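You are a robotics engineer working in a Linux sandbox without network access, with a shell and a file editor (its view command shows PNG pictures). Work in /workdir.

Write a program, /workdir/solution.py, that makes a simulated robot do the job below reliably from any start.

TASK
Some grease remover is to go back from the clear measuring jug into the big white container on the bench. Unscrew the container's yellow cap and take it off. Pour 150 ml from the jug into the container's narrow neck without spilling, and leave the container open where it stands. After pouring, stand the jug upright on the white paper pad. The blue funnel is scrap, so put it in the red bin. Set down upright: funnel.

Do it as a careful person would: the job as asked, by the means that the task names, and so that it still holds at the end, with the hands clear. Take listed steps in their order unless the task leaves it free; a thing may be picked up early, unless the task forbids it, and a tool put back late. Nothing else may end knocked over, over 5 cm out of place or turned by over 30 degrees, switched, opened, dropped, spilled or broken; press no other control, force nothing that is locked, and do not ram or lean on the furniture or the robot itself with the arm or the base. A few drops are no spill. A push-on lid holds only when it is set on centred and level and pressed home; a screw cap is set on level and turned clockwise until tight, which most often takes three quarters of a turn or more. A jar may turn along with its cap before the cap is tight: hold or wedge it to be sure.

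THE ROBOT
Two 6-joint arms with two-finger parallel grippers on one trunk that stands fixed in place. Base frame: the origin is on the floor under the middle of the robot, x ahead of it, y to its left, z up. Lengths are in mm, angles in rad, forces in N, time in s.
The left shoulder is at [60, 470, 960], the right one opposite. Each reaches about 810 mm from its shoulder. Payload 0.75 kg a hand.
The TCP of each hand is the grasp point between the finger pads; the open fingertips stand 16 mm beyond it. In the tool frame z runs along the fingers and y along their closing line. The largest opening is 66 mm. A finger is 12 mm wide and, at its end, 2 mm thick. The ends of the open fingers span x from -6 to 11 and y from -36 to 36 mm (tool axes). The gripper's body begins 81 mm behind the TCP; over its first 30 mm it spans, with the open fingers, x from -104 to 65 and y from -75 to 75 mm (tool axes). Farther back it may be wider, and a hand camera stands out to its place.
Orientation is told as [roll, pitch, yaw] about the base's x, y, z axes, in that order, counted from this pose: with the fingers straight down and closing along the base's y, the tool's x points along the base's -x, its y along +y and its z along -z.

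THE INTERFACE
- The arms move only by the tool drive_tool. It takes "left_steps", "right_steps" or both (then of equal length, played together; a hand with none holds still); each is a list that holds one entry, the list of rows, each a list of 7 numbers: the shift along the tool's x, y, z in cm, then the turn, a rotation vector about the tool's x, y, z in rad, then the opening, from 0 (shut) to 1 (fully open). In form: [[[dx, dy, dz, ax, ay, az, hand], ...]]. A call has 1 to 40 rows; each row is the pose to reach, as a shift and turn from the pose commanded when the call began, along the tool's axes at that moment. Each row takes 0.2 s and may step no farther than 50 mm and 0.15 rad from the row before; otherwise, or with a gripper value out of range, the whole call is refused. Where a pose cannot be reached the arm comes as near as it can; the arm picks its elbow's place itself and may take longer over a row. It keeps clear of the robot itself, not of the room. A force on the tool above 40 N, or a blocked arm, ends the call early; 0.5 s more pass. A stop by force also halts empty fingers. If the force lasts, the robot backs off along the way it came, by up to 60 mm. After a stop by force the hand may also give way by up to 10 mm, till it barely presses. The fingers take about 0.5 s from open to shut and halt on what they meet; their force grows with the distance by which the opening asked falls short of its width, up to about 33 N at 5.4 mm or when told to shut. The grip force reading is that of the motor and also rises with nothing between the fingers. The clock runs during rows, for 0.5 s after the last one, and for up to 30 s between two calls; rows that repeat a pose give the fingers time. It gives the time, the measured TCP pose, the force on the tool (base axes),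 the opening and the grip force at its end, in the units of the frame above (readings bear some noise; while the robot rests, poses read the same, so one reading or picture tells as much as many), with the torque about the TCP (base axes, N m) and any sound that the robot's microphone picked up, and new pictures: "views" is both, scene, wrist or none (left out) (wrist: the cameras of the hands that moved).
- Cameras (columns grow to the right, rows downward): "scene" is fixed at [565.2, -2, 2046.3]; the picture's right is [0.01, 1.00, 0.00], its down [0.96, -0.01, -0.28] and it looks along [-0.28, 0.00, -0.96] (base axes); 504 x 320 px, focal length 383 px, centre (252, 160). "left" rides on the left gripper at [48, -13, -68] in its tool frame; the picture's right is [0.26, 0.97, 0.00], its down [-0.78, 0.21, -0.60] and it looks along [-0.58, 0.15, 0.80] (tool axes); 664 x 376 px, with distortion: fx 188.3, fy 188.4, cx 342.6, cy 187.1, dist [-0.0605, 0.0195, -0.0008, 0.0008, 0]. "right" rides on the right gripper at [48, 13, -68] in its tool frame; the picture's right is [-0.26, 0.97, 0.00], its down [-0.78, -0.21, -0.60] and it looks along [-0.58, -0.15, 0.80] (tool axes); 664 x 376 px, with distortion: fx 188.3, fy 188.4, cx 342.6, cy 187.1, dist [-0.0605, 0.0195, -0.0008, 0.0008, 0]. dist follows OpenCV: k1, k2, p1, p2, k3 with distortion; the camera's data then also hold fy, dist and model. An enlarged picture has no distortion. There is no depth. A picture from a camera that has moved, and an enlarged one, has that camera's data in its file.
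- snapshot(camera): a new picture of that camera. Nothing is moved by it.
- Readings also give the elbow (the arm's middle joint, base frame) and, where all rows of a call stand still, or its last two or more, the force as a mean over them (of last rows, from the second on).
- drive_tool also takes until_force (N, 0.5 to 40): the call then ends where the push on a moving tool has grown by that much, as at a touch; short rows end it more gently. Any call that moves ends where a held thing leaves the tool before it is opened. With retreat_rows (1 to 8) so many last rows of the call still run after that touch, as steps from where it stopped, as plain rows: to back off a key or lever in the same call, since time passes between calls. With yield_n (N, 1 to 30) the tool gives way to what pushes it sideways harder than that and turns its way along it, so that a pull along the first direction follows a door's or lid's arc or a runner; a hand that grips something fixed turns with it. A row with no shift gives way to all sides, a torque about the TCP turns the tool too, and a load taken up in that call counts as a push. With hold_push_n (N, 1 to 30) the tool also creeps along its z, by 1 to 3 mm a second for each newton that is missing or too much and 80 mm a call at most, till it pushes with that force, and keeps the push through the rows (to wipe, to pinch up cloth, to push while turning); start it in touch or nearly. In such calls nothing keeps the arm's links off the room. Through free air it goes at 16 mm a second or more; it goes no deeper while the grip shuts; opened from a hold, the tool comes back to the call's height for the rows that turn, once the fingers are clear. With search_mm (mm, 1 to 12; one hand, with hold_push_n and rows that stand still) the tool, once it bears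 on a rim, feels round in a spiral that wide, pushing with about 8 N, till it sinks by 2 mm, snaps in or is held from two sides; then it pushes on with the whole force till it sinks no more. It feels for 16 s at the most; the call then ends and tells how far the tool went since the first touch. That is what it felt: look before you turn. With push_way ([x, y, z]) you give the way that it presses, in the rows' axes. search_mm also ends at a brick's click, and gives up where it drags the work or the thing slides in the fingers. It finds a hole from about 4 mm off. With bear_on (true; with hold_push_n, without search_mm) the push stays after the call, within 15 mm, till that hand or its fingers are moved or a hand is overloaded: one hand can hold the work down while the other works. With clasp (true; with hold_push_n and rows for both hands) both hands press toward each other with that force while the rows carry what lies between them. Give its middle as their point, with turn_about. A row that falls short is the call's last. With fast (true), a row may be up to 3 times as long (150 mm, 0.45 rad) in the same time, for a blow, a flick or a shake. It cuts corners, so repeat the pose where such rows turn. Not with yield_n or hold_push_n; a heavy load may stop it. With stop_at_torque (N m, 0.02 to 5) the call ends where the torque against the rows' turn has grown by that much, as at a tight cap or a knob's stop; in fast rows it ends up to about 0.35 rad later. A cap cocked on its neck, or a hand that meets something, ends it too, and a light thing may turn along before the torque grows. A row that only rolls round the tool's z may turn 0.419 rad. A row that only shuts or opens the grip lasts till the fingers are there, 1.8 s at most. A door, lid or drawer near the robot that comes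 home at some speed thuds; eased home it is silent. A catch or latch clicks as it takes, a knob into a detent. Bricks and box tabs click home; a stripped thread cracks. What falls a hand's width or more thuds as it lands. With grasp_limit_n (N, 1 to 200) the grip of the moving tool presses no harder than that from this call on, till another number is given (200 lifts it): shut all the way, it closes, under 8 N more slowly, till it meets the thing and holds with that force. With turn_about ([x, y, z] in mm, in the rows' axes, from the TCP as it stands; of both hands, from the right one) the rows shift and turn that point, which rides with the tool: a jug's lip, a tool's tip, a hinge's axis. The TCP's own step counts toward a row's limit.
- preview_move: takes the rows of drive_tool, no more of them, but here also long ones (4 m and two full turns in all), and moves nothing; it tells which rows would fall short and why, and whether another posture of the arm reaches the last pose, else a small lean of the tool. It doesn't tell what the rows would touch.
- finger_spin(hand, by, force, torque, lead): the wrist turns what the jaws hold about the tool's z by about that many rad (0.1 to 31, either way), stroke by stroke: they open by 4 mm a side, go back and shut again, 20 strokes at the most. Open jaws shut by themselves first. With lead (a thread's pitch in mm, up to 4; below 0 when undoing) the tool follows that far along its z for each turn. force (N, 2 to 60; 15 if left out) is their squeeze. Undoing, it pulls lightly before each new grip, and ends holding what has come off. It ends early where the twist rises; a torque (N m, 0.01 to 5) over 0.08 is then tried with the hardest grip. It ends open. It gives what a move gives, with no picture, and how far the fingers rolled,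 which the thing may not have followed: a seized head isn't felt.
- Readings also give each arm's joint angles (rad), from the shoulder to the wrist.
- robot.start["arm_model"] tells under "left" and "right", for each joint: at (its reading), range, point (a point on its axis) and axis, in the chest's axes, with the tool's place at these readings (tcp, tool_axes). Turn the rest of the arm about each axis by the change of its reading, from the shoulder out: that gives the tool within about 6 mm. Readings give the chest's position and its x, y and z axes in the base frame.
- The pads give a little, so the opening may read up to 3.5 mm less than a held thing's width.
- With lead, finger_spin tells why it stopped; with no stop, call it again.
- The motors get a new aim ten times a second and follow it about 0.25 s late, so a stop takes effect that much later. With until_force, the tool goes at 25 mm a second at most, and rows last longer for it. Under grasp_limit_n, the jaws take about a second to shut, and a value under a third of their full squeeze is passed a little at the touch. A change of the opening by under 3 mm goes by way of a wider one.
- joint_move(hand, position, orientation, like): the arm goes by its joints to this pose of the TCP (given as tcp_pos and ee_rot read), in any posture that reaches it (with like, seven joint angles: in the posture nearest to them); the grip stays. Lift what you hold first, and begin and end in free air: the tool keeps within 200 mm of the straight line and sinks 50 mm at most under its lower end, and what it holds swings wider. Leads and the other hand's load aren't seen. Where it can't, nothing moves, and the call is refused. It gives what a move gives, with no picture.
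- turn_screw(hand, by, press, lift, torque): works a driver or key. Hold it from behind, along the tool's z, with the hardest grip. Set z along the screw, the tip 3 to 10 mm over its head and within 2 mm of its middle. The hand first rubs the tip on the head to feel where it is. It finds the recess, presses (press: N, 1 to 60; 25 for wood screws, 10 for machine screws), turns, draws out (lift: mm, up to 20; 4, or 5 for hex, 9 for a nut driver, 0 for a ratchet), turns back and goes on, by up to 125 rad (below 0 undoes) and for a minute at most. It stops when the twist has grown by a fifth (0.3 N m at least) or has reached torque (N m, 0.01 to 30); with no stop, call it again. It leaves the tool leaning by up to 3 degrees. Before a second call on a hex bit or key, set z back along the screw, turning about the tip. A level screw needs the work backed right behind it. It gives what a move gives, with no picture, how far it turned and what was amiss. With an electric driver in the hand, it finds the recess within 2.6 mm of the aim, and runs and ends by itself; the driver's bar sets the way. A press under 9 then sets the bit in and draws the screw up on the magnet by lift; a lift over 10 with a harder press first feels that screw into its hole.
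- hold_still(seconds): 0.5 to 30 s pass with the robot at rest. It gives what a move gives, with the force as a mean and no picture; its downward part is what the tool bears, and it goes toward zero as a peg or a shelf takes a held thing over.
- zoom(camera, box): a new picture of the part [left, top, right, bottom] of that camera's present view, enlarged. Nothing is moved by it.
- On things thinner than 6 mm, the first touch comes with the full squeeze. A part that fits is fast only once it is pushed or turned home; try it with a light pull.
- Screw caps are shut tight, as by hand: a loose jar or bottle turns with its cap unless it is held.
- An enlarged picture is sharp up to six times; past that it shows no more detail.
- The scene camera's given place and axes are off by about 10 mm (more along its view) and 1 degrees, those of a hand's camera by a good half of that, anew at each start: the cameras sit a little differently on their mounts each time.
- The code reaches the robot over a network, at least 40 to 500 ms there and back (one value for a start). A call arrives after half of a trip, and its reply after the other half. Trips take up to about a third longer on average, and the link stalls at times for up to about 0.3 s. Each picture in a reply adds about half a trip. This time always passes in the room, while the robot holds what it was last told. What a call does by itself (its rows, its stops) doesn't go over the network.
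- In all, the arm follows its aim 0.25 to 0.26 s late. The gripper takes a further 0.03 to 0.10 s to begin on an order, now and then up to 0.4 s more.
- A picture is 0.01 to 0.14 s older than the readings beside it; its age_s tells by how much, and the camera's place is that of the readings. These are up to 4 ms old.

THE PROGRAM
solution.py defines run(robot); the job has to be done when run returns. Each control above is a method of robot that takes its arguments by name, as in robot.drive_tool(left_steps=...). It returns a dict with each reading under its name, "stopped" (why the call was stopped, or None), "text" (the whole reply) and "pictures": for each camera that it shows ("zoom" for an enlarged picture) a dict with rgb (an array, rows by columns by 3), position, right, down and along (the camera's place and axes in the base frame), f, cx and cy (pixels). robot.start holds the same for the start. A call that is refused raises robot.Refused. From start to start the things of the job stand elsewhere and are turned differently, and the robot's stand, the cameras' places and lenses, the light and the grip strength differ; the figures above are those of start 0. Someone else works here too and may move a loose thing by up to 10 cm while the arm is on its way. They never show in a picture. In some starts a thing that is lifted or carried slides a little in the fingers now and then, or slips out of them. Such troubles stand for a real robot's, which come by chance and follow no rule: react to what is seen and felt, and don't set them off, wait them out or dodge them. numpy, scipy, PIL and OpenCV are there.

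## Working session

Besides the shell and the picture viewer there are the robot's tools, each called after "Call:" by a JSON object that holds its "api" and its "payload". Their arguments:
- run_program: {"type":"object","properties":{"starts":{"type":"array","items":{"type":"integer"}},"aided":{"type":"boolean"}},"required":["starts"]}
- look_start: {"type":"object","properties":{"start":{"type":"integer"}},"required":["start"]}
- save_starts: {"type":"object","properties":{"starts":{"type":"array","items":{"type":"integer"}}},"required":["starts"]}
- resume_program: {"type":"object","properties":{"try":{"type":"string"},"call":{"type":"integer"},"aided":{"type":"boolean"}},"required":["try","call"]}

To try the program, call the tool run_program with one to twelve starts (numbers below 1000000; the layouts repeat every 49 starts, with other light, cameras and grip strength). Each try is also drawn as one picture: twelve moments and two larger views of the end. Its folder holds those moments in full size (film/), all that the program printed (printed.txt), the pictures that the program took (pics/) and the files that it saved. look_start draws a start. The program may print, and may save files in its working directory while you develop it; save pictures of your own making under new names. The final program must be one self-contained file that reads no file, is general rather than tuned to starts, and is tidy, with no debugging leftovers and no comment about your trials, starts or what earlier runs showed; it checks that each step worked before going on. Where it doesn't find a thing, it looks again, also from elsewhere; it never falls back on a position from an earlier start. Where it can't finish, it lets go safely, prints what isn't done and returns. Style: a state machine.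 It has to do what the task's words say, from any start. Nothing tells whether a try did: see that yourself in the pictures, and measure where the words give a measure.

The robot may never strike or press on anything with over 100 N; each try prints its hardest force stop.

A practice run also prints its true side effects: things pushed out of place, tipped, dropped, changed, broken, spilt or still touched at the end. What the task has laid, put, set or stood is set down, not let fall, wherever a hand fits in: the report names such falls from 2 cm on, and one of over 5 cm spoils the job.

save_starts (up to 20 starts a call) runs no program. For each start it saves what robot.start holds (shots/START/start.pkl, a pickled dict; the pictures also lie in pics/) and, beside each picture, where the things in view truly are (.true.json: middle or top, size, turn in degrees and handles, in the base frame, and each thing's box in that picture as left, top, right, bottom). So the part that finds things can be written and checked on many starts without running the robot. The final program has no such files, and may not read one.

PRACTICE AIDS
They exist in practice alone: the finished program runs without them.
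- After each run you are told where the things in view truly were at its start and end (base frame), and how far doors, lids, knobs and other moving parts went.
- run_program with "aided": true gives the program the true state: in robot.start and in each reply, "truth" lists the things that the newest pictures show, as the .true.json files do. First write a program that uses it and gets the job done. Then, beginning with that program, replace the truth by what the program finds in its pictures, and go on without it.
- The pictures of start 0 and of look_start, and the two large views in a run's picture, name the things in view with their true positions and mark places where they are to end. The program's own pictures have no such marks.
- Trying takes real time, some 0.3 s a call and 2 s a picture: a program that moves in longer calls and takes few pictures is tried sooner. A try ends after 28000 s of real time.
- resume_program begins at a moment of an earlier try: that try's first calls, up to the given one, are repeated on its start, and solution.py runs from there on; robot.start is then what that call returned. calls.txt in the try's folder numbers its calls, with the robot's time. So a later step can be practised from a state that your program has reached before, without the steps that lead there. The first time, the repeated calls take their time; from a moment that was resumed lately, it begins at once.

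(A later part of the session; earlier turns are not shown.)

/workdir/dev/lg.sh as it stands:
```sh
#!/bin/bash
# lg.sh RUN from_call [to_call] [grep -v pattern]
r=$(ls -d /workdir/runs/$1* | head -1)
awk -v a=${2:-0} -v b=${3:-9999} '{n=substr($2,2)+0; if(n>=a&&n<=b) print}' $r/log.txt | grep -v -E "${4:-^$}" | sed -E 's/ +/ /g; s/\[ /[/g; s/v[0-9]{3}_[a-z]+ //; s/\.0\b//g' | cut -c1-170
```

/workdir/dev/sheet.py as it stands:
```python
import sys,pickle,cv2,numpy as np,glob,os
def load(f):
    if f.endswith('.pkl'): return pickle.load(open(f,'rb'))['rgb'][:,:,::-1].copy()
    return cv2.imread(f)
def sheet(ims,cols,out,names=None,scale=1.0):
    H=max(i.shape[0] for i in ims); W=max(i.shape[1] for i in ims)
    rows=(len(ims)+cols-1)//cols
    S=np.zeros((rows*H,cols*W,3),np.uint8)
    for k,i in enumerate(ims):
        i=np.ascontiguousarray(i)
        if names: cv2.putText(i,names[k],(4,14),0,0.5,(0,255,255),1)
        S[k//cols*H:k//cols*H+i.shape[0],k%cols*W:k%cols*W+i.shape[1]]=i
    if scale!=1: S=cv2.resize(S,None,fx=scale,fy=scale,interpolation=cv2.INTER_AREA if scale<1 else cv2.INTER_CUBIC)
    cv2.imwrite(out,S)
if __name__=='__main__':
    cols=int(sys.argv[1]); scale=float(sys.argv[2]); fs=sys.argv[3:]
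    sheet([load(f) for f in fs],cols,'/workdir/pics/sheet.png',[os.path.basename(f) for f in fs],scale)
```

```bash
cd /workdir; cat src/h_eyes.py src/i_pour.py
```

```text
# ---------------------------------------------------------------- looking

HIDDEN_BY = {"pad": ("jug",), "bin": ("container", "funnel"), "bin's front": ("funnel",)}
HAND_PARTS = [box((-37, 67), (-76, 76), (-70, -105)), box((-115, 40), (-38, 38), (-100, -200))]


class Eyes:
    """The three cameras. Those on the hands are set right by the fingers, the overhead one by a hand's finding."""

    def __init__(self, link):
        self.link, self.room = link, link.room
        self.lenses = dict(link.readings["pictures"])
        self.gains = {camera: grey_gains(picture["rgb"]) for camera, picture in self.lenses.items()}
        self.overview = self.lenses["scene"]
        self.offset, self.findings = np.zeros(3), 0
        self.mounts = {side: self.mount(side) for side in OTHER}

    def mount(self, side):
        T, C = self.link.tool_pose(side), camera_pose(self.lenses[side])
        view = View(self.lenses[side], C, self.gains[side])
        score, x = best_fit(view, finger_model(T), np.zeros(6), [6, 6, 6, 0.01, 0.01, 0.01], 16)
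        return inverse(T @ moved(np.eye(4), x * (score > 0.6), LENS["left"])) @ C

    def view(self, camera, picture):
        if camera == "scene":
            return View(picture, shifted(camera_pose(self.lenses[camera]), self.offset), self.gains[camera])
        return View(picture, fk(camera, self.room.joints[camera]) @ self.mounts[camera], self.gains[camera])

    def snapshot(self, camera):
        return self.view(camera, self.link.call("snapshot", camera=camera)["pictures"][camera])

    def look_over(self):
        self.overview = self.link.call("snapshot", camera="scene")["pictures"]["scene"]

    def zoom(self, camera, point, radius):
        wide = self.view(camera, self.lenses[camera])
        uv = wide.project(point + radius * np.vstack([wide.R.T[:2], -wide.R.T[:2]]))
        low = np.clip(uv.min(0), 0, wide.size - 24)
        frame = [round(edge) for edge in (*low, *np.clip(uv.max(0), low + 24, wide.size))]
        return self.view(camera, self.link.call("zoom", camera=camera, box=frame)["pictures"]["zoom"])

    def covers(self, camera, view, name):
        """The outlines of what may hide the thing: fingers, hands and forearms, and what stands on it or beside it."""
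        solids = []
        for side in OTHER if camera == "scene" else [camera]:
            elbow, wrist, T = (a[0] for a in chain(side, self.room.joints[side]))
            width = self.link.readings[side + "_width"]
            roots = [box((-22, 25), (sign * width / 2, sign * (width / 2 + 26)), (-50,)) for sign in (1, -1)]
            solids += [carry(T, np.vstack(finger)) for finger in zip(fingers(width), roots)]
            if camera == "scene":
                solids += [carry(T, part) for part in HAND_PARTS] + [np.vstack([ball(wrist, 42), ball(elbow, 42)])]
        solids += [carry(T, SHAPES[thing].points) for thing, T in self.room.poses().items() if thing in HIDDEN_BY.get(name, ())]
        return [uv[hull(uv)[:, 0]] for uv in map(view.project, solids)]

    def examine(self, camera, name, guess, yaws=None):
        """Enlarges the place of the guess and fits the thing there; again, if it lies off the middle."""
        look = LOOKS[name]
        for _ in range(2):
            view = self.zoom(camera, carry(guess, UP * look.height), look.frame)
            score, T = locate(view, name, guess, look.yaws if yaws is None else yaws, self.covers(camera, view, name))
            if apart(T, guess) < 25 or score < 0.7 * look.good:
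                break
            guess = T
        return score, T

    def find(self, camera, name, known=None):
        """The thing's pose, sought first where it was and then all over the picture; None if it doesn't show."""
        def guesses():
            yield from [] if known is None else [known]
            yield from spots(self.view(camera, self.overview) if camera == "scene" else self.snapshot(camera), name, 4)

        found = (LOOKS[name].good, None)
        for guess in guesses():
            found = max(found, self.examine(camera, name, guess), key=lambda a: a[0])
            if found[0] > LOOKS[name].good + 0.12:
                break
        return found[1]

    def align(self, name, T):
        """Shifts the overhead camera, and all that it has found, toward where the hands find things."""
        score, seen = self.examine("scene", name, T, yaws=(0,))
        if score > LOOKS[name].good and apart(seen, T) < 55:
            self.findings += 1
            by = (T[:3, 3] - seen[:3, 3]) / (self.findings + 0.2)
            self.offset = self.offset + by
            self.room.things = {thing: shifted(at, by) for thing, at in self.room.things.items()}

    def refine(self, side, name, guess, pivot, radius, reach=14.0, sway=0.05):
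        """The score and the pose of a thing as the hand's camera sees it, about reach from the guess at most."""
        view = self.zoom(side, carry(guess, pivot), radius)
        spread = [reach] * 3 + [sway, sway, sway * (name != "cap"), 12 * (name == "jug")]
        score, x = best_fit(view, shape_model(name, guess, pivot), np.zeros(7), spread, round(2 * reach),
                            (40, 24, 16, 10, 6, 4, 3, 2), self.covers(side, view, name))
        return score, moved(guess, x, pivot)

    def gauge(self, guess, ml, reach):
        """The score, the pose and the content of the standing jug, as the right camera sees it from the side."""
        view = self.zoom("right", carry(guess, [22, 0, 70]), 90 + 2 * reach)
        spread = [reach] * 3 + [0.015 + reach / 500] * 2 + [0.05, 35]
        score, x = best_fit(view, jug_model(guess, view.p), [0] * 6 + [ml], spread, round(2 * reach),
                            (40, 24, 16, 10, 10, 6, 6, 4, 3, 2), self.covers("right", view, "jug"))
        return score, moved(guess, x, JUG_MIDDLE), x[6]

    def bare(self, points):
        """For points of the bench: was all round them plain, and as bright as most of it, in the last overview?"""
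        view = self.view("scene", self.overview)
        uv = view.project(points[:, None] + np.vstack([ring(r, 0, 16) for r in (8, 20, 32, 44)]))
        colours = np.log(sample(cv2.blur(view.image, (2, 2)), uv) + 25)
        level = np.median(colours, axis=(1, 2))
        return (np.ptp(colours, axis=1).max(1) < 0.25) & view.inside(uv).all(1) & (level > np.percentile(level, 75) - 0.35)


# ---------------------------------------------------------------- pouring

HEADS, FLOWS = (54, 70), (3.0, 7.0)  # ml above the lip and ml a second, at the end of the pour and before


class Pour:
    """A pour that the left camera steers. Poses are given in the frame in which the neck stands upright at mouth."""

    def __init__(self, eyes, arm, looker, azimuth, ml):
        self.eyes, self.arm, self.looker, self.azimuth, self.ml = eyes, arm, looker, azimuth, ml
        self.mouth = carry(eyes.room.things["container"], UP * MOUTH_HEIGHT)
        self.onset = pour_tilts(ml)[0]
        self.grip = arm.load.grip
        self.frame = self.see_container()
        eye = carry(looker.pose, LENS["left"])
        askew = np.cross(unit(self.mouth + UP * 12 - eye), unit(carry(self.frame, self.mouth) - eye))
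        if np.linalg.norm(askew) > 0.045:
            looker.move(swung(looker.pose, eye, askew))
            self.frame = self.see_container()
        self.see_neck(7.0, 0.025)

    @property
    def jug(self):
        return self.arm.pose @ inverse(self.grip)

    @property
    def clock(self):
        return self.eyes.link.readings["clock"]

    def see_container(self):
        """A first frame, from the container's top. Most of the error is a turn at the wrist, so the fit turns about it."""
        C = self.eyes.room.things["container"]
        view = self.eyes.zoom("left", self.mouth, 110)
        pivot = carry(inverse(C), backed(self.looker.pose, HAND)[:3, 3])
        score, x = best_fit(view, shape_model("container's top", C, pivot), np.zeros(7), [13, 13, 7, 0.05, 0.05, 0.045, 0], 300,
                            (16, 10, 6, 3, 2), self.eyes.covers("left", view, "container"))
        if score < 0.3:
            raise Setback("the container is not where it was")
        seen = moved(C, x, pivot)
        return pose(carry(seen, UP * MOUTH_HEIGHT), turn(np.cross(UP, seen[:3, 2]))) @ pose(-self.mouth)

    def see_neck(self, reach=3.0, sway=0.0):
        """Sets the frame right by the neck, whose rim also shows what is upright."""
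        N = self.frame @ pose(self.mouth)
        view = self.eyes.zoom("left", N[:3, 3], 45)
        score, x = best_fit(view, neck_model(N), np.zeros(6), [reach] * 3 + [sway, sway, 0], round(3 * reach), (16, 10, 6, 4, 3, 2))
        self.frame = moved(N, x, np.zeros(3)) @ pose(-self.mouth)
        if score < 0.6 or tilt_of(self.frame) > 0.16:
            raise Setback("the neck is not where it was")

    def see_jug(self, reach=4.0):
        """Measures how the jug lies in the hand; gives what it holds."""
        guess = self.frame @ self.jug
        for reach in (reach, 20.0):
            view = self.eyes.zoom("left", carry(guess, [-25, 0, 65]), 70 + 1.5 * reach)
            score, x = best_fit(view, jug_model(guess, view.p, self.frame[:3, 2]), [0] * 6 + [self.ml],
                                [reach] * 3 + [reach / 180] * 3 + [30], round(reach ** 2 / 6),
                                (40, 24, 16, 10, 10, 6, 6, 4, 3, 2)[(reach < 5) + (reach < 10):], self.eyes.covers("left", view, "jug"))
            if score > 0.5:
                self.grip = inverse(inverse(self.frame) @ moved(guess, x, JUG_MIDDLE)) @ self.arm.pose
                return x[6]
        raise Setback("the jug does not show in the hand")

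    def aim(self, tilt):
        return pour_step(self.mouth, self.azimuth, tilt, self.onset)

    def miss(self):
        """From the lip to where it should be at this tilt."""
        return carry(self.aim(tilt_of(self.jug)), JUG_LIP) - carry(self.jug, JUG_LIP)

    def tilt_to(self, tilt):
        """Tilts with the whole arm."""
        now = tilt_of(self.jug)
        steps = np.linspace(now, tilt, math.ceil(abs(tilt - now) / 0.12) + 1)[1:] if tilt != now else [tilt]
        self.arm.move(*(self.aim(step) @ self.grip for step in steps), pace=GENTLE)

    def nod_to(self, tilt):
        """Tilts about the lip with the wrist alone, which moves finely; with the whole arm if that won't do."""
        J, T = self.jug, self.arm.pose
        wrist = backed(T, HAND)[:3, 3]
        lever = carry(J, JUG_LIP) - wrist
        rates = np.vstack([np.cross(np.eye(3), lever).T, 500 * unit(np.cross(UP, J[:3, 2]))])
        vector = np.linalg.lstsq(rates, [*self.miss(), 500 * (tilt - tilt_of(J))], rcond=None)[0]
        if abs(self.miss() @ unit(lever)) > 4 or abs(swung(J, wrist, vector)[2, 1]) > 0.08:
            self.tilt_to(tilt)
        else:
            self.arm.move(swung(T, wrist, vector), pace=GENTLE)

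    def measure(self):
        """What the jug holds, seen at a slight tilt where the reading is steady."""
        readings = []
        for _ in range(7):
            self.tilt_to(JUG_SHOW_TILT)
            readings.append(self.see_jug(6.0))
            if len(readings) >= 3 and np.ptp(readings[-3:]) < 8:
                break
        expected, self.ml = self.ml, float(np.median(readings[-3:]))
        if abs(self.ml - expected) > 45:
            self.ml = (self.ml + expected) / 2
            raise Setback("the level is not what it should be")

    def approach(self):
        """Brings the lip over the neck, at a tilt just short of the flow."""
        ready = brim_tilt(self.ml + 45)
        for tilt in np.linspace(JUG_SHOW_TILT, ready, 5)[1:]:
            self.tilt_to(tilt)
            self.see_jug(6.0)
        self.see_neck()
        for k in range(8):
            self.see_jug()
            if np.linalg.norm(self.miss() * [1, 1, 0.6]) < 3.5 + 0.5 * k:
                return
            self.nod_to(ready)
        raise Setback("the lip does not come to rest over the neck")

    def run_down_to(self, wanted):
        """Keeps a thin stream going till the jug holds what is wanted. The head is what lies above the lip."""
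        boost, history = 0.0, [(self.clock, self.ml)]
        for _ in range(150):
            tilt = tilt_of(self.jug)
            head, pace = (np.interp(self.ml - wanted, [8, 45], ends) for ends in (HEADS, FLOWS))
            astray = np.linalg.norm(self.miss()[:2]) > 8
            self.nod_to(tilt - 0.04 if astray else np.clip(brim_tilt(self.ml - head - boost), tilt - 0.03, tilt + 0.02))
            seen = self.see_jug()
            fastest = np.interp(self.ml - brim_volume(tilt_of(self.jug)), [0, 40, 60, 80], [0.5, 3, 10, 20])
            self.ml = float(np.clip(seen, self.ml - fastest * (self.clock - history[-1][0]), self.ml + 4))
            history.append((self.clock, self.ml))
            flow = -np.polyfit(*np.array(history[-4:]).T, 1)[0]
            if self.ml - 0.8 * max(flow, 0) <= wanted:
                return
            if len(history) > 6 and not astray:
                boost = np.clip(boost + np.clip(pace + 1 - flow, -3, 0.8 * max(0, pace - flow)), -25, 30)
        raise Setback("the liquid does not run as it should")

    def dispense(self, wanted):
        """Pours; then, whatever happens, stops the stream, lets the last drop fall and takes the jug back from the neck."""
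        try:
            self.approach()
            self.run_down_to(wanted)
        finally:
            self.nod_to(tilt_of(self.jug) - 0.07)
            self.arm.grip(0.0)
            self.tilt_to(JUG_SHOW_TILT)
```

```bash
cd /workdir; cat src/j_job.py; cat dev/lib.py
```

```text
# ---------------------------------------------------------------- the state machine

TASKS = {"open": "the cap is not off the container", "pour": f"{AMOUNT:.0f} ml are not poured",
         "stand": "the jug is not on the pad", "scrap": "the funnel is not upright in the bin"}
WIDTHS = {"container": (17, 29), "cap": (41, 51), "jug": (2, 14), "bow": (15, 25), "funnel": (2, 18)}
OVERVIEWS = [("right", (330, -330, 1250), (450, -250, BENCH)), ("left", (330, 330, 1250), (450, 200, BENCH))]
UNSCREWED, THREAD_RISE = 5.1, 0.6
SHORTFALL = 8.0
STEEP_BIAS = 10.0  # the level reads so many ml too low in a steeply tilted jug
ATTEMPTS = 5


class Job:
    """Each state is a method that does one step, checks it and names the next state."""

    def __init__(self, robot):
        self.room = Room()
        self.link = Link(robot, self.room)
        self.arms = {side: Arm(self.link, side) for side in OTHER}
        self.eyes = Eyes(self.link)
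        self.done, self.failures, self.task = set(), dict.fromkeys([*TASKS, None], 0), "open"
        self.holder = self.turner = None
        self.origins = {}
        self.ml, self.poured, self.full = 320.0, 0.0, None

    # ------------------------------------------------------------ shared steps

    def need(self, *names):
        for name in names:
            if name not in self.room.poses():
                raise Setback(f"the {name} was not found")

    def park(self, side):
        """Takes an arm out of the way. An empty hand first opens and draws back from whatever it is at."""
        arm = self.arms[side]
        if arm.load:
            arm.travel(best(waiting_places(self.room, side), "hold the load aside").path[0])
            return
        if np.abs(arm.q - PARK).max() < 0.1:
            return
        if arm.opening == 0:
            arm.grip(min(1.0, (arm.width + 24) / 66))
        if self.room.gaps(side, arm.q[None], arm.opening).min() < 12:
            ways = (trace(side, line(arm.pose, shifted(backed(arm.pose, back), UP * up)), arm.q)
                    for back, up in ((65, 0), (55, 25), (35, 45), (0, 50)))
            ways = [Q for Q in ways if Q is not None and np.abs(np.diff(Q, axis=0)).max() < 1]
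            if ways:
                arm.follow(max(ways, key=lambda Q: np.minimum(self.room.gaps(side, Q, arm.opening).min(1), 10).mean()), STEADY)
        arm.travel(PARK)

    def seek(self, name, *shapes):
        """Looks for a thing from above, then with the hands' cameras. Gives the shape in which it shows."""
        known = self.room.things.get(name)
        for camera, eye, target in [("scene", None, None)] + OVERVIEWS:
            if camera != "scene":
                if self.arms[camera].load:
                    continue
                self.arms[camera].travel(ik(camera, gaze(camera, np.array(eye, float), np.array(target), 0))[0])
            found = next(((shape, T) for shape in shapes for T in [self.eyes.find(camera, shape, known)] if T is not None), None)
            if camera != "scene":
                self.park(camera)
            if found:
                self.room.things[name] = found[1]
                return found[0]
        self.room.things.pop(name, None)
        return None

    def close_in(self, plan, name, opening, look, vantage=None):
        """Goes to a grasp once two looks agree; look(guess, reach) gives the score and the pose of the thing.

        The hand looks from just behind the grasp, or else from the vantage, a pose in the thing's frame.
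        """
        arm, T = self.arms[plan.side], self.room.things[name]
        arm.travel(plan.path[0], opening, 30 if self.eyes.findings else 50)
        for k, reach in enumerate((18.0, 7.0, 6.0, 6.0)):
            before, (score, T) = T, look(T, reach)
            if score < (0.22 if k and vantage is not None else 0.35):
                break
            grasp = T @ plan.grip
            if k and apart(before @ plan.grip, grasp) < 12:
                arm.settle(backed(grasp, 45))
                arm.settle(grasp)
                return T
            if vantage is None:
                arm.move(backed(grasp, 75))
                arm.settle(backed(grasp, 45))
            else:
                arm.move(T @ vantage)
        raise Setback(f"the {name} is not where it was")

    def clasp(self, arm, part):
        arm.grip(0.0)
        self.check_grip(arm, part)

    def check_grip(self, arm, part):
        if not WIDTHS[part][0] < arm.width < WIDTHS[part][1]:
            raise Setback(f"the {arm.side} hand does not have the {part}")

    def pick_up(self, arm, load, T, height):
        """Lifts the thing that stands at T."""
        del self.room.things[load.name]
        arm.load, self.origins[load.name] = load, T
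        arm.move(shifted(T @ load.grip, UP * height), pace=GENTLE, free=False)
        self.check_grip(arm, load.name)

    def let_go(self, arm, opening):
        name, at = arm.load.name, self.room.poses()[arm.load.name]
        self.room.things[name], arm.load = pose([*at[:2, 3], BENCH], rotz(yaw_of(at))), None
        arm.grip(opening)

    def see_jug_over_pad(self, J):
        """Looks from above at the pad and at the jug in the hand, which is thought to be at J.

        Corrects how the jug is thought to lie in the hand, and gives how far it is from the middle of the pad.
        """
        arm, pad = self.arms["right"], self.room.things["pad"]
        score, seen_pad = self.eyes.examine("scene", "pad", pad, yaws=(0,))
        if score < LOOKS["pad"].good or apart(seen_pad, pad) > 15:
            raise Setback("the pad is not where it was")
        for by in np.vstack([np.zeros(3), ring(35, 0, 5)]):
            score, seen = self.eyes.examine("scene", "jug", shifted(J, by), yaws=(0,))
            if score > 0.9 * LOOKS["jug"].good:
                off = (seen[:3, 3] - seen_pad[:3, 3]) * [1, 1, 0]
                at = pose(pad[:3, 3] + off + UP * (J[2, 3] - pad[2, 3]), self.room.poses()["jug"][:3, :3])
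                arm.load = arm.load._replace(grip=inverse(at) @ arm.pose)
                return np.linalg.norm(off)
        raise Setback("the jug does not show over the pad")

    def see_funnel_over_bin(self, seen_bin, reach):
        """Corrects where the funnel is thought to be in the hand, by the right camera's view of it and the bin."""
        arm, F = self.arms["left"], self.room.poses()["funnel"]
        self.check_grip(arm, "funnel")
        score, B = self.eyes.refine("right", "bin's front", seen_bin, UP * 70, 190, 3.0, 0.005)
        if score < 0.4 or apart(B, seen_bin) > 12:
            raise Setback("the bin is not where it was")
        frame = seen_bin @ inverse(self.room.things["bin"])
        score, T = self.eyes.refine("right", "funnel's cone", frame @ F, UP * 10, 90, reach, 0.025)
        if score < 0.4:
            raise Setback("the funnel does not show in the hand")
        arm.load = arm.load._replace(grip=inverse(pose(carry(inverse(frame), T[:3, 3]), F[:3, :3])) @ arm.pose)

    # ------------------------------------------------------------ states

    def survey(self):
        """Parks the arms, the empty one first, finds all things anew and sees what is done."""
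        for side in sorted(OTHER, key=lambda side: bool(self.room.loads[side])):
            self.park(side)
        self.eyes.look_over()
        held = {load.name for load in self.room.loads.values() if load}
        shapes = ("container", "open container")[::-1 if self.turner else 1]
        self.done = {"open"} if self.seek("container", *shapes) == "open container" and "cap" not in held else set()
        for name in ("jug", "pad", "funnel", "bin") + ("cap",) * ("open" in self.done):
            if name not in held:
                self.seek(name, name)
        if self.poured > AMOUNT - SHORTFALL:
            self.done.add("pour")
        for task, name, under, half_sizes in (("stand", "jug", "pad", (35, 18)), ("scrap", "funnel", "bin", (30, 75))):
            if {name, under} <= set(self.room.things):
                at = carry(inverse(self.room.things[under]), self.room.things[name][:3, 3])
                self.done |= {task} if np.all(np.abs(at[:2]) < half_sizes) else set()
        return "choose"

    def choose(self):
        """The next state, by what the hands hold and by what is still to do."""
        open_tasks = [task for task in TASKS if task not in self.done and self.failures[task] < ATTEMPTS]
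        if "open" not in self.done:
            open_tasks = [task for task in open_tasks if task not in ("pour", "stand")]
        held = next((load.name for load in self.room.loads.values() if load), None)
        self.task = next(iter(open_tasks), None)
        if held:
            return {("cap", "open"): "lay_cap", ("jug", "pour"): "pour", ("jug", "stand"): "stand_jug",
                    ("funnel", "scrap"): "bin_funnel"}.get((held, self.task), "put_back")
        return {"open": "hold_container", "pour": "take_jug", "stand": "take_jug", "scrap": "take_funnel", None: "end"}[self.task]

    def hold_container(self):
        self.need("container")
        plan = plan_opening(self.room)
        self.holder, self.turner = self.arms[plan.side], self.arms[OTHER[plan.side]]
        C = self.close_in(plan, "container", BAR_OPENING,
                          lambda T, reach: self.eyes.refine(plan.side, "container's end", T, np.array([50.0, 0, 215]), 100, reach))
        self.clasp(self.holder, "container")
        self.eyes.align("cap", pose([*carry(C, UP * CAP_SEAT)[:2], BENCH + CAP_SEAT]))
        return "unscrew_cap"

    def unscrew_cap(self):
        """Turns the cap stroke by stroke. The arm's readings are off by another amount at each end of a stroke: the drift."""
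        arm = self.turner
        plan = best(strokes(self.room, arm.side), "turn the cap")
        R = (self.room.things["container"] @ plan.grip)[:3, :3]
        cap = carry(self.room.things["container"], UP * CAP_SEAT)
        arm.travel(plan.path[0], 1.0)

        def look(reach):
            score, T = self.eyes.refine(arm.side, "cap", pose(cap), UP * 11, 45 + reach, reach)
            if score < 0.5:
                raise Setback("the cap is not where it was")
            return carry(T, UP * 11) - UP * 11

        cap = look(14.0)
        arm.settle(backed(pose(cap + UP * CAP_GRIP, R), 40))
        self.eyes.align("cap", pose([*cap[:2], BENCH + CAP_SEAT]))
        drift = np.zeros(3)
        for turned in np.arange(plan.extra, 3 * UNSCREWED, plan.extra):
            cap = look(6.0)
            grasp = pose(cap + UP * CAP_GRIP, R)
            arm.settle(grasp)
            self.clasp(arm, "cap")
            self.check_grip(self.holder, "container")
            arc = stroke_poses(grasp, cap, plan.extra)
            arc = [shifted(T, t * (drift + UP * THREAD_RISE * plan.extra)) for T, t in zip(arc, np.linspace(0, 1, len(arc)))]
            arm.follow(arm.path(arc), (20, 0.08), free=False)
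            self.check_grip(arm, "cap")
            if turned >= UNSCREWED and self.lift_cap(arm, arc[-1]):
                arm.load = Load("cap", shifted(grasp, -cap), 1.2)
                self.origins["cap"] = arc[-1] @ inverse(arm.load.grip)
                return "release_container"
            arm.grip(1.0)
            at_end = look(6.0) if turned == plan.extra else None
            arm.follow(arm.path(arc[::-1]), free=False)
            if at_end is not None:
                drift = at_end - look(6.0)
        raise Setback("the cap does not come off")

    def lift_cap(self, arm, T):
        """Pulls lightly; a cap that is free comes along."""
        before = arm.pose[2, 3]
        arm.move(shifted(T, UP * 22), pace=GENTLE, free=False)
        if arm.pose[2, 3] - before < 11:
            arm.move(T, pace=GENTLE, free=False)
            return False
        arm.move(shifted(backed(T, 15), UP * 38), pace=GENTLE)
        self.check_grip(arm, "cap")
        return True

    def release_container(self):
        self.park(self.holder.side)
        return "lay_cap"

    def lay_cap(self):
        arm = self.turner
        plan = best(cap_places(self.room, arm.side, self.eyes.bare), "lay the cap down")
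        arm.travel(plan.path[0])
        self.check_grip(arm, "cap")
        arm.lower(fk(arm.side, plan.path[-1]))
        self.let_go(arm, 1.0)
        return "survey"

    def take_jug(self):
        self.need("container", "jug", "pad")
        grasps = ranked(handle_grasps(self.room))
        plans = ranked(jug_jobs(self.room, self.ml)) if self.task == "pour" else grasps
        if not plans or (grasps[0].cost > 6 and ranked(jug_turns(self.room))):
            return "swivel_jug"
        arm, readings = self.arms["right"], []

        def look(T, reach):
            score, T, ml = self.eyes.gauge(T, self.ml, reach)
            readings.append((score, ml))
            self.ml = max(readings)[1]
            return score, T

        J = self.close_in(plans[0], "jug", HANDLE_OPENING, look, JUG_NEAR_LOOK)
        self.clasp(arm, "jug")
        self.pick_up(arm, Load("jug", sagged(plans[0].grip), JUG_CARRY_TILT), J, 60)
        return "choose"

    def swivel_jug(self):
        """Turns the standing jug by its handle till the handle is easy to take."""
        plan, arm = best(jug_turns(self.room), "take the jug"), self.arms["right"]
        J = self.close_in(plan, "jug", BOW_OPENING,
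                          lambda T, reach: self.eyes.refine("right", "jug", T, np.array([35.0, 0, 125]), 90, reach))
        self.clasp(arm, "bow")
        arm.follow(arm.path(stroke_poses(fk("right", arm.goal), carry(J, UP * 131), plan.extra)), STEADY, free=False)
        self.room.things["jug"] = self.room.things["jug"] @ pose([0, 0, 0], rotz(plan.extra))
        self.failures[self.task] += 0.5
        return "survey"

    def pour(self):
        self.need("container")
        arm = self.arms["right"]
        plan = best(pours(self.room, arm.load, arm.q, self.ml), "pour")
        azimuth, lookout = plan.extra
        self.arms["left"].travel(lookout)
        pour = Pour(self.eyes, arm, self.arms["left"], azimuth, self.ml)
        arm.travel(plan.path[0])
        self.check_grip(arm, "jug")
        try:
            pour.see_neck()
            pour.see_jug(20.0)
            pour.measure()
            self.full = self.full or pour.ml
            for _ in range(3):
                if self.full - pour.ml < AMOUNT - SHORTFALL:
                    pour.dispense(self.full - AMOUNT - STEEP_BIAS)
                    pour.measure()
        finally:
            self.ml, self.poured = pour.ml, (self.full or pour.ml) - pour.ml
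            arm.load = arm.load._replace(grip=pose(arm.load.grip[:3, 3], pour.grip[:3, :3]))
        if self.poured < AMOUNT - SHORTFALL:
            raise Setback("too little has been poured")
        self.done.add("pour")
        self.park("left")
        return "choose"

    def stand_jug(self):
        self.need("pad")
        arm = self.arms["right"]
        plan = best(jug_places(self.room, arm.load, arm.q), "stand the jug on the pad")
        arm.travel(plan.path[0])
        self.check_grip(arm, "jug")
        arm.settle(shifted(plan.extra @ arm.load.grip, UP * 50))
        self.see_jug_over_pad(self.room.poses()["jug"])
        for _ in range(3):
            arm.lower(plan.extra @ arm.load.grip)
            if self.see_jug_over_pad(plan.extra) < 10:
                break
            arm.move(shifted(arm.pose, UP * 35), pace=GENTLE, free=False)
        else:
            raise Setback("the jug does not come down on the middle of the pad")
        self.let_go(arm, HANDLE_OPENING)
        arm.move(backed(arm.pose, 60))
        self.failures["stand"] += 1
        return "survey"

    def take_funnel(self):
        self.need("funnel", "bin")
        plan, arm = best(funnel_jobs(self.room), "take the funnel"), self.arms["left"]
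        F = self.close_in(plan, "funnel", SPOUT_OPENING, lambda T, reach: self.eyes.refine("left", "funnel", T, UP * 45, 90, reach))
        self.clasp(arm, "funnel")
        self.pick_up(arm, Load("funnel", plan.grip, 0.8), F, 40)
        return "choose"

    def bin_funnel(self):
        self.need("bin")
        arm = self.arms["left"]
        plan = best(funnel_places(self.room, arm.load, arm.q), "put the funnel in the bin")
        self.arms["right"].travel(best(bin_lookouts(self.room), "see into the bin").path[0], 1.0)
        score, seen_bin = self.eyes.refine("right", "bin's front", self.room.things["bin"], UP * 70, 190, 22.0)
        if score < 0.5:
            raise Setback("the bin is not where it was")
        arm.travel(plan.path[0])
        self.see_funnel_over_bin(seen_bin, 18.0)
        for F in plan.extra[:3]:
            for _ in range(4):
                arm.settle(F @ arm.load.grip)
                self.see_funnel_over_bin(seen_bin, 5.0)
                if abs((self.room.poses()["funnel"][:3, 3] - F[:3, 3]) @ self.room.things["bin"][:3, 0]) < 4:
                    break
            else:
                raise Setback("the funnel does not come to rest over the bin")
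        arm.move(*(F @ arm.load.grip for F in plan.extra[3:5]), pace=GENTLE)
        arm.lower(plan.extra[-1] @ arm.load.grip)
        self.let_go(arm, 0.4)
        arm.move(shifted(backed(arm.pose, 30), UP * 20))
        self.failures["scrap"] += 1
        return "survey"

    def put_back(self):
        """Sets a load down where it was taken from."""
        arm = next(arm for arm in self.arms.values() if arm.load)
        T = self.origins[arm.load.name] @ arm.load.grip
        paths = traces(arm.side, line(shifted(T, UP * 60), T))
        arm.travel(best((Plan(np.abs(Q[0] - arm.q).max(), arm.side, T, Q) for Q in paths), "put the load back").path[0])
        arm.lower(T)
        self.let_go(arm, min(1.0, (arm.width + 24) / 66))
        return "survey"

    def recover(self, trouble):
        """Counts a setback and forgets a load that has left the hand."""
        print(f"Setback: {trouble}")
        self.failures[self.task] += 1
        for arm in self.arms.values():
            if arm.load and arm.width < WIDTHS[arm.load.name][0]:
                self.let_go(arm, 0.5)
        return "survey" if self.failures[self.task] < 2 * ATTEMPTS else "end"

    def report(self):
        for task, complaint in TASKS.items():
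            if task not in self.done:
                print(f"Not done: {complaint}")
        print(f"Poured {self.poured:.0f} ml")


def run(robot):
    job = Job(robot)
    state = "survey"
    for _ in range(150):
        try:
            state = getattr(job, state)()
        except Setback as trouble:
            state = job.recover(trouble)
        if state == "end":
            break
    job.report()
import glob,sys,os,json,pickle,time
for _f in sorted(glob.glob('/workdir/src/*.py')): exec(compile(open(_f).read(),_f,'exec'))
sys.path.insert(0,'/workdir/dev')
from sheet import sheet
np.set_printoptions(suppress=True,linewidth=200)
L=json.load(open('/workdir/dev/layouts.json'))
def P(f): return pickle.load(open(f if f.startswith('/') else '/workdir/runs/'+f,'rb'))
def true_room(s):
    r=Room()
    for n,(x,y,a) in L[str(s)].items():
        a=math.radians(a); r.things[n]=pose(np.array([x,y,800.])-heading(a)*{'jug':14,'funnel':10}.get(n,0),rotz(a))
    return r
D=lambda a: int(round(math.degrees(a)))
def azdip(T): return D(math.atan2(T[1,2],T[0,2])),D(-math.asin(T[2,2]))
def PK(pat):
    f=sorted(glob.glob('/workdir/runs/'+pat))[0]; d=pickle.load(open(f,'rb')); d['picture']['rgb']=cv2.imdecode(d['picture']['rgb'],1); d['file']=f
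    return View(d['picture'],d['T'],d['gains']),d
def overlay(v,d,model,x,covers=()):
    points,curves,_=model; im=d['picture']['rgb'][:,:,::-1].copy(); uv=v.project(points(x))
    for (n,k,sg,*cov),col in zip(curves(uv,2),[(0,255,0),(0,255,255),(255,0,255),(255,255,0),(0,0,255),(255,128,0),(255,255,255),(0,128,255)]*2):
        if not len(sg): continue
        seg,t,_=probes(uv,sg,6); c=uv[seg[:,0]]*(1-t)+uv[seg[:,1]]*t
        for o in list(cov)+list(covers): c=c[~within(c,o)]
        for p in c:
            if np.abs(p).max()<3000: cv2.circle(im,tuple(((p-.5)*16).astype(int)),14,col,-1,cv2.LINE_AA,4)
    return cv2.rotate(im,cv2.ROTATE_180) if v.R[2,1]>.2 and d['camera']!='scene' else im
def state(pat):
    f=sorted(glob.glob('/workdir/runs/'+pat))[0]
    class U(pickle.Unpickler):
        def persistent_load(s,i): return None if i=='robot' else globals()[i]
    h=open(f,'rb'); pickle.load(h); return U(h).load()[2]
def picture(pat):
    f=sorted(glob.glob('/workdir/runs/'+pat+'.json'))[-1]; d=json.load(open(f)); d['rgb']=cv2.imread(f[:-4]+'png')[:,:,::-1].copy(); return d
def _dd(T): return "(%.0f %.0f %.0f y%.0f t%.1f)" % (*T[:3, 3], math.degrees(yaw_of(T)), math.degrees(tilt_of(T)))
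```

```bash
cd /workdir; for s in 19 21 22; do echo "== $s"; dev/lg.sh 035_start$s 0 9999 "mv |examine" | head -70; done
```

```text
== 19
 0 #0 STATE survey cpu 1 real 0
 6.8 #10 STATE choose cpu 7 real 25
 6.8 #10 STATE hold_container cpu 7 real 25
 6.8 #10 plan hold the container and turn its cap right 5.1
 25.7 #13 refine right container's end 0.49 d [26.85 4. 18.95] (310 62 824 y-14 t4.9) container=[307, 52, 941] y-10 t0
 29.9 #16 refine right container's end 0.33 d [-3.4 -0.63 -1.09] (307 59 823 y-14 t4.6) container=[307, 52, 941] y-10 t0
 29.9 #16 SETBACK the container is not where it was
 29.9 #16 STATE survey cpu 10 real 50
 41.6 #29 STATE choose cpu 25 real 118
 41.6 #29 STATE hold_container cpu 25 real 118
 41.6 #29 plan hold the container and turn its cap right 5.1
 70.7 #32 refine right container's end 0.53 d [28.23 2.78 17.97] (311 62 823 y-15 t5.1) container=[307, 52, 941] y-10 t0
 75.1 #35 refine right container's end 0.34 d [-5.39 1.61 -1.15] (306 61 822 y-14 t4.8) container=[307, 52, 941] y-10 t0
 75.1 #35 SETBACK the container is not where it was
 75.1 #35 STATE survey cpu 28 real 144
 87 #48 STATE choose cpu 42 real 201
 87 #48 STATE hold_container cpu 42 real 201
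 87 #48 plan hold the container and turn its cap right 5.1
 114.7 #51 refine right container's end 0.51 d [28.07 2.27 19.09] (311 55 824 y-13 t4.6) container=[307, 52, 941] y-10 t0
 119.1 #54 refine right container's end 0.35 d [-6.09 1.74 -2.5 ] (305 62 822 y-14 t5.1) container=[307, 52, 941] y-10 t0
 119.1 #54 SETBACK the container is not where it was
 119.1 #54 STATE survey cpu 45 real 231
 130.7 #67 STATE choose cpu 58 real 282
 130.7 #67 STATE hold_container cpu 58 real 282
 130.7 #67 plan hold the container and turn its cap right 5.1
 158.5 #70 refine right container's end 0.51 d [27.68 3.02 17.8 ] (311 62 823 y-15 t5.2) container=[307, 52, 941] y-10 t0
 162.9 #73 refine right container's end 0.33 d [-3.88 -1.94 0.59] (310 59 823 y-15 t4.1) container=[307, 52, 941] y-10 t0
 162.9 #73 SETBACK the container is not where it was
 162.9 #73 STATE survey cpu 62 real 305
 174.8 #86 STATE choose cpu 75 real 360
 174.8 #86 STATE hold_container cpu 75 real 360
 174.8 #86 plan hold the container and turn its cap right 5.1
 202.3 #89 refine right container's end 0.53 d [26.92 5.72 20.85] (311 62 825 y-13 t4.5) container=[307, 52, 941] y-10 t0
 206.6 #92 refine right container's end 0.35 d [-4.56 -2. -3.82] (306 61 822 y-14 t4.8) container=[307, 52, 941] y-10 t0
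 206.6 #92 SETBACK the container is not where it was
== 21
 0 #0 STATE survey cpu 1 real 0
 7.1 #10 STATE choose cpu 7 real 30
 7.1 #10 STATE hold_container cpu 7 real 30
 7.1 #10 plan hold the container and turn its cap right 3.1
 26 #13 refine right container's end 0.57 d [-6.9 0.07 11.44] (275 127 811 y-85 t1.8) container=[286, 128, 941] y-85 t0
 30.8 #16 refine right container's end 0.57 d [-1.3 3.13 -0.99] (271 134 811 y-84 t2.2) container=[286, 128, 941] y-85 t0
 37.1 #20 grip right [286. 58. 1004.] err [-0.1 2.5 1.3] 0.4deg w 21 F [-1.8, -6.8, 2.5] bend 1.64
 37.1 #21 align [-6.44 2.56 0. ]
 37.1 #21 STATE unscrew_cap cpu 11 real 69
 37.1 #21 plan turn the cap left 2.3
 43.9 #23 refine left cap 0.97 d [5.41 -0.6 5.78] (287 131 1070 y-0 t3.4) lid=[286, 128, 1075] y-85 t0
 46.2 #25 align [-4.25 2.32 0. ]
 46.2 #26 refine left cap 0.95 d [0.35 -0.49 0.79] (287 131 1071 y-0 t3.3) lid=[286, 128, 1075] y-85 t0
 53.1 #30 grip left [287. 128. 1085.] err [-0.4 -1.6 0.1] 0.4deg w 45.4 F [-6.1, 4.7, -0.2] bend 1.51
 60 #32 grip left [290. 130. 1084.] err [2. -1.2 -3.1] 1.4deg w 65.6 F [-1.1, 4.8, -5.4] bend 1.75
 60 #33 refine left cap 0.85 d [0.84 5.08 -10.44] (288 136 1060 y-0 t3.2) lid=[285, 129, 1076] y-11 t0
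 65.8 #35 refine left cap 0.96 d [-0.77 0.41 -2.01] (287 131 1069 y-0 t2.8) lid=[285, 129, 1076] y-11 t0
 65.8 #36 refine left cap 0.94 d [-0.9 0.5 -2.16] (286 131 1068 y-0 t2.9) lid=[285, 129, 1076] y-11 t0
 69.8 #38 grip left [286. 132. 1084.] err [-0.4 -0. -0.7] 0.4deg w 45.8 F [6.5, -2.2, 9.7] bend 1.50
 76.6 #40 grip left [287. 135. 1077.] err [-1.5 -0.8 0.4] 0.5deg w 65.6 F [-5.1, 9, -4.6] bend 1.81
 81.6 #42 refine left cap 0.87 d [0.4 0.76 0.72] (287 132 1069 y-0 t3) lid=[285, 130, 1077] y65 t0
 83.9 #43 grip left [287. 132. 1086.] err [0.3 0. 1.7] 0.2deg w 45.6 F [-8.3, 5.3, -1.2] bend 1.50
 90.7 #45 grip left [288. 137. 1078.] err [-1.1 -0.2 1. ] 0.5deg w 65.6 F [-2.1, 11.4, -7.4] bend 1.80
 95.9 #47 refine left cap 0.88 d [-0.17 -0. 1.2 ] (287 132 1070 y-0 t2.7) lid=[285, 130, 1078] y140 t0
 98.2 #48 grip left [286. 132. 1087.] err [-0.9 -0.3 2. ] 0.3deg w 45.6 F [-7.1, 3.3, -0.2] bend 1.50
 106.4 #51 STATE release_container cpu 14 real 217
 108 #52 grip right [286. 60. 1004.] err [-0.4 4.5 1.9] 0.8deg w 45 F [1.3, 2.2, 2.5] bend 1.63
 119.3 #55 STATE lay_cap cpu 14 real 239
 119.3 #55 plan lay the cap down left 1
 141.2 #69 grip left [302. 326. 819.] err [2.8 1.2 3.3] 1.7deg w 64.8 F [4.4, 9.1, 3.8] bend 2.53
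 141.2 #69 STATE survey cpu 15 real 274
 149.8 #78 STATE choose cpu 21 real 307
 149.8 #78 STATE take_jug cpu 21 real 307
 149.8 #78 STATE swivel_jug cpu 21 real 307
 149.8 #78 plan take the jug right 7.4
 166.1 #80 refine right jug 0.25 d [3.49 5.36 -3.07] (320 -154 798 y126 t2.7) jug=[307, -150, 872] y126 t0
 166.1 #80 SETBACK the jug is not where it was
 166.1 #80 STATE survey cpu 23 real 317
 174.6 #88 STATE choose cpu 29 real 349
 174.6 #88 STATE take_jug cpu 29 real 349
 174.6 #88 STATE swivel_jug cpu 29 real 349
 174.6 #88 plan take the jug right 7.4
 190.3 #90 refine right jug 0.25 d [2.93 6.92 -5.9 ] (317 -156 795 y125 t2.3) jug=[307, -150, 872] y126 t0
 190.3 #90 SETBACK the jug is not where it was
 190.3 #90 STATE survey cpu 31 real 364
 198.9 #98 STATE choose cpu 37 real 397
 198.9 #98 STATE take_jug cpu 37 real 397
 198.9 #98 STATE swivel_jug cpu 37 real 397
 198.9 #98 plan take the jug right 7.4
 214.5 #100 refine right jug 0.28 d [-0.3 13.85 -11.85] (316 -154 791 y124 t4.5) jug=[307, -150, 872] y126 t0
 214.5 #100 SETBACK the jug is not where it was
 214.5 #100 STATE survey cpu 39 real 410
 223.2 #109 STATE choose cpu 47 real 454
 223.2 #109 STATE take_jug cpu 47 real 454
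 223.2 #109 STATE swivel_jug cpu 47 real 454
 223.2 #109 plan take the jug right 7.4
 241 #111 refine right jug 0.25 d [1.33 12.54 -10.39] (316 -155 792 y125 t3.8) jug=[307, -150, 872] y126 t0
 241 #111 SETBACK the jug is not where it was
 241 #111 STATE survey cpu 49 real 467
 249.7 #119 STATE choose cpu 55 real 499
 249.7 #119 STATE take_jug cpu 55 real 499
 249.7 #119 STATE swivel_jug cpu 55 real 499
 249.7 #119 plan take the jug right 7.4
 265.6 #121 refine right jug 0.27 d [1.72 9.18 -8.54] (316 -154 793 y125 t2.6) jug=[307, -150, 872] y126 t0
 265.6 #121 SETBACK the jug is not where it was
== 22
 0 #0 STATE survey cpu 1 real 0
 7.4 #10 STATE choose cpu 7 real 30
 7.4 #10 STATE hold_container cpu 7 real 30
 7.4 #10 plan hold the container and turn its cap left 4.6
 26.6 #13 refine left container's end 0.62 d [1.05 -7.92 25.82] (319 31 833 y93 t7.7) container=[329, 50, 941] y90 t0
 32.1 #16 refine left container's end 0.60 d [-2.28 -1.19 -0.9 ] (315 36 830 y93 t6.6) container=[329, 50, 941] y90 t0
 38 #19 grip left [326. 129. 1013.] err [-0.1 0.4 -1.8] 0.9deg w 22.2 F [-5.9, 8, 3.5] bend 2.03
 38 #20 align [3.52 -3.69 0. ]
 38 #20 STATE unscrew_cap cpu 11 real 68
 38 #20 plan turn the cap right 3.5
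 47.6 #23 refine right cap 0.97 d [-15.51 3.04 9.8 ] (319 63 1074 y-0 t2.4) lid=[330, 50, 1075] y90 t0
 51.3 #26 align [-3.8 -2.07 0. ]
 51.3 #27 refine right cap 0.94 d [0.94 -0.59 -2.35] (320 62 1071 y-0 t2.4) lid=[330, 50, 1075] y90 t0
 56.9 #29 grip right [320. 62. 1089.] err [0.6 0.6 1.7] 0.5deg w 45.3 F [-4.3, -14.4, 0.3] bend 1.14
 64.3 #31 grip right [326. 56. 1083.] err [6.6 -5.4 -5.5] 1.9deg w 66 F [-2.9, -2.8, -0.8] bend 1.17
 64.3 #32 refine right cap 0.83 d [8.58 -5.92 -7.27] (329 56 1064 y-0 t3.1) lid=[331, 49, 1076] y147 t0
 70.1 #34 refine right cap 0.99 d [1.73 -1.01 -0.2 ] (322 61 1071 y-0 t2.7) lid=[331, 49, 1076] y146 t0
 70.1 #35 refine right cap 0.99 d [1.77 -1.19 -0.38] (322 61 1071 y-0 t2.7) lid=[331, 49, 1076] y146 t0
 74.5 #37 grip right [319. 61. 1089.] err [-0.8 1.2 0.4] 0.1deg w 46.2 F [-1.6, -10.8, 0.3] bend 1.14
 81.7 #39 grip right [327. 55. 1083.] err [-0.9 -0.6 2.1] 2.4deg w 66 F [1.4, 3.8, 2.9] bend 1.19
 86.6 #41 refine right cap 0.91 d [-0.64 0.07 0.18] (321 61 1071 y-0 t2.5) lid=[332, 49, 1077] y-156 t0
 89.2 #42 grip right [321. 61. 1088.] err [-0.4 0.2 1.3] 0.2deg w 45.6 F [-2.6, -10.3, 0.1] bend 1.14
 96 #44 grip right [329. 54. 1080.] err [1.3 -1.4 -0.4] 1.8deg w 65.7 F [0.7, 0.6, 0.2] bend 1.19
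 100.9 #46 refine right cap 0.90 d [1.01 -0.65 0.73] (322 60 1072 y-0 t2) lid=[332, 49, 1077] y-97 t0
 103.5 #47 grip right [321. 61. 1087.] err [0.3 0.1 0. ] 0.3deg w 45.6 F [-1.7, -11.2, 0] bend 1.14
 110.9 #49 grip right [328. 55. 1080.] err [-0.6 -0.6 -1.7] 2.6deg w 65.7 F [-0.1, -0.2, -0.8] bend 1.19
 115.8 #51 refine right cap 0.88 d [-0.22 0.18 -0.14] (322 60 1072 y-0 t1.7) lid=[332, 49, 1078] y-38 t0
 118.4 #52 grip right [320. 61. 1088.] err [-1.3 1.2 -0.1] 0.3deg w 45.6 F [-1, -8.7, -0.4] bend 1.14
 125.2 #54 grip right [331. 54. 1081.] err [2.3 -1.7 -0.2] 0.3deg w 65.7 F [-7.7, -8, -1.1] bend 1.18
 130.3 #56 refine right cap 0.90 d [0.58 -0.51 0.92] (322 60 1073 y-0 t1.9) lid=[332, 49, 1078] y20 t0
 132.8 #57 grip right [321. 60. 1088.] err [-0.3 0.2 0.5] 0.2deg w 45.9 F [-4.1, -13.7, -0.9] bend 1.14
 140.9 #60 STATE release_container cpu 15 real 279
 142.7 #61 grip left [327. 128. 1012.] err [0.9 -1. -2.5] 0.9deg w 45.6 F [-5.2, 1.6, 0.4] bend 2.03
 153.2 #64 STATE lay_cap cpu 15 real 295
 153.2 #64 plan lay the cap down right 3.4
 177 #77 grip right [343. -346. 823.] err [1.6 3.9 3.7] 1.5deg w 65.1 F [-7.7, 5.3, 11.8] bend 2.44
 177 #77 STATE survey cpu 15 real 332
 188.3 #87 STATE choose cpu 21 real 374
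 188.3 #87 STATE take_jug cpu 21 real 374
 188.3 #87 STATE swivel_jug cpu 21 real 374
 188.3 #87 plan take the jug right 7.2
 204.1 #89 refine right jug 0.34 d [6.97 6.92 -14.57] (407 -241 790 y86 t6.5) jug=[394, -229, 872] y85 t0
 204.1 #89 SETBACK the jug is not where it was
 204.1 #89 STATE survey cpu 24 real 389
 212.2 #97 STATE choose cpu 30 real 420
 212.2 #97 STATE take_jug cpu 30 real 420
 212.2 #97 STATE swivel_jug cpu 30 real 420
 212.2 #97 plan take the jug right 7.2
 228.3 #99 refine right jug 0.32 d [6.22 5.66 -15.25] (408 -243 789 y86 t6.8) jug=[394, -229, 872] y85 t0
 228.3 #99 SETBACK the jug is not where it was
 228.3 #99 STATE survey cpu 32 real 435
 236.4 #107 STATE choose cpu 38 real 470
 236.4 #107 STATE take_jug cpu 38 real 470
 236.4 #107 STATE swivel_jug cpu 38 real 470
 236.4 #107 plan take the jug right 7.2
 252.4 #109 refine right jug 0.32 d [7.22 7.09 -15.63] (411 -241 789 y85 t7.3) jug=[394, -229, 872] y85 t0
 252.4 #109 SETBACK the jug is not where it was
 252.4 #109 STATE survey cpu 40 real 482
 260.3 #117 STATE choose cpu 45 real 510
 260.3 #117 STATE take_jug cpu 45 real 510
 260.3 #117 STATE swivel_jug cpu 45 real 510
 260.3 #117 plan take the jug right 7.2
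 275.5 #119 refine right jug 0.34 d [7. 7. -15.55] (410 -241 789 y86 t7.3) jug=[394, -229, 872] y85 t0
 275.5 #119 SETBACK the jug is not where it was
 275.5 #119 STATE survey cpu 47 real 520
 283.2 #127 STATE choose cpu 52 real 546
 283.2 #127 STATE take_jug cpu 52 real 546
 283.2 #127 STATE swivel_jug cpu 52 real 546
 283.2 #127 plan take the jug right 7.2
 298.2 #129 refine right jug 0.29 d [3.92 -9.98 -3.42] (403 -247 797 y85 t3) jug=[394, -229, 872] y85 t0
```

```bash
cd /workdir; python3 dev/sheet.py 3 0.8 runs/035_start19/v013*.jpg runs/035_start19/v016*.jpg runs/035_start19/v035*.jpg runs/035_start21/v080*.jpg runs/035_start22/v089*.jpg runs/035_start22/v129*.jpg
```

```text
(no output)
```

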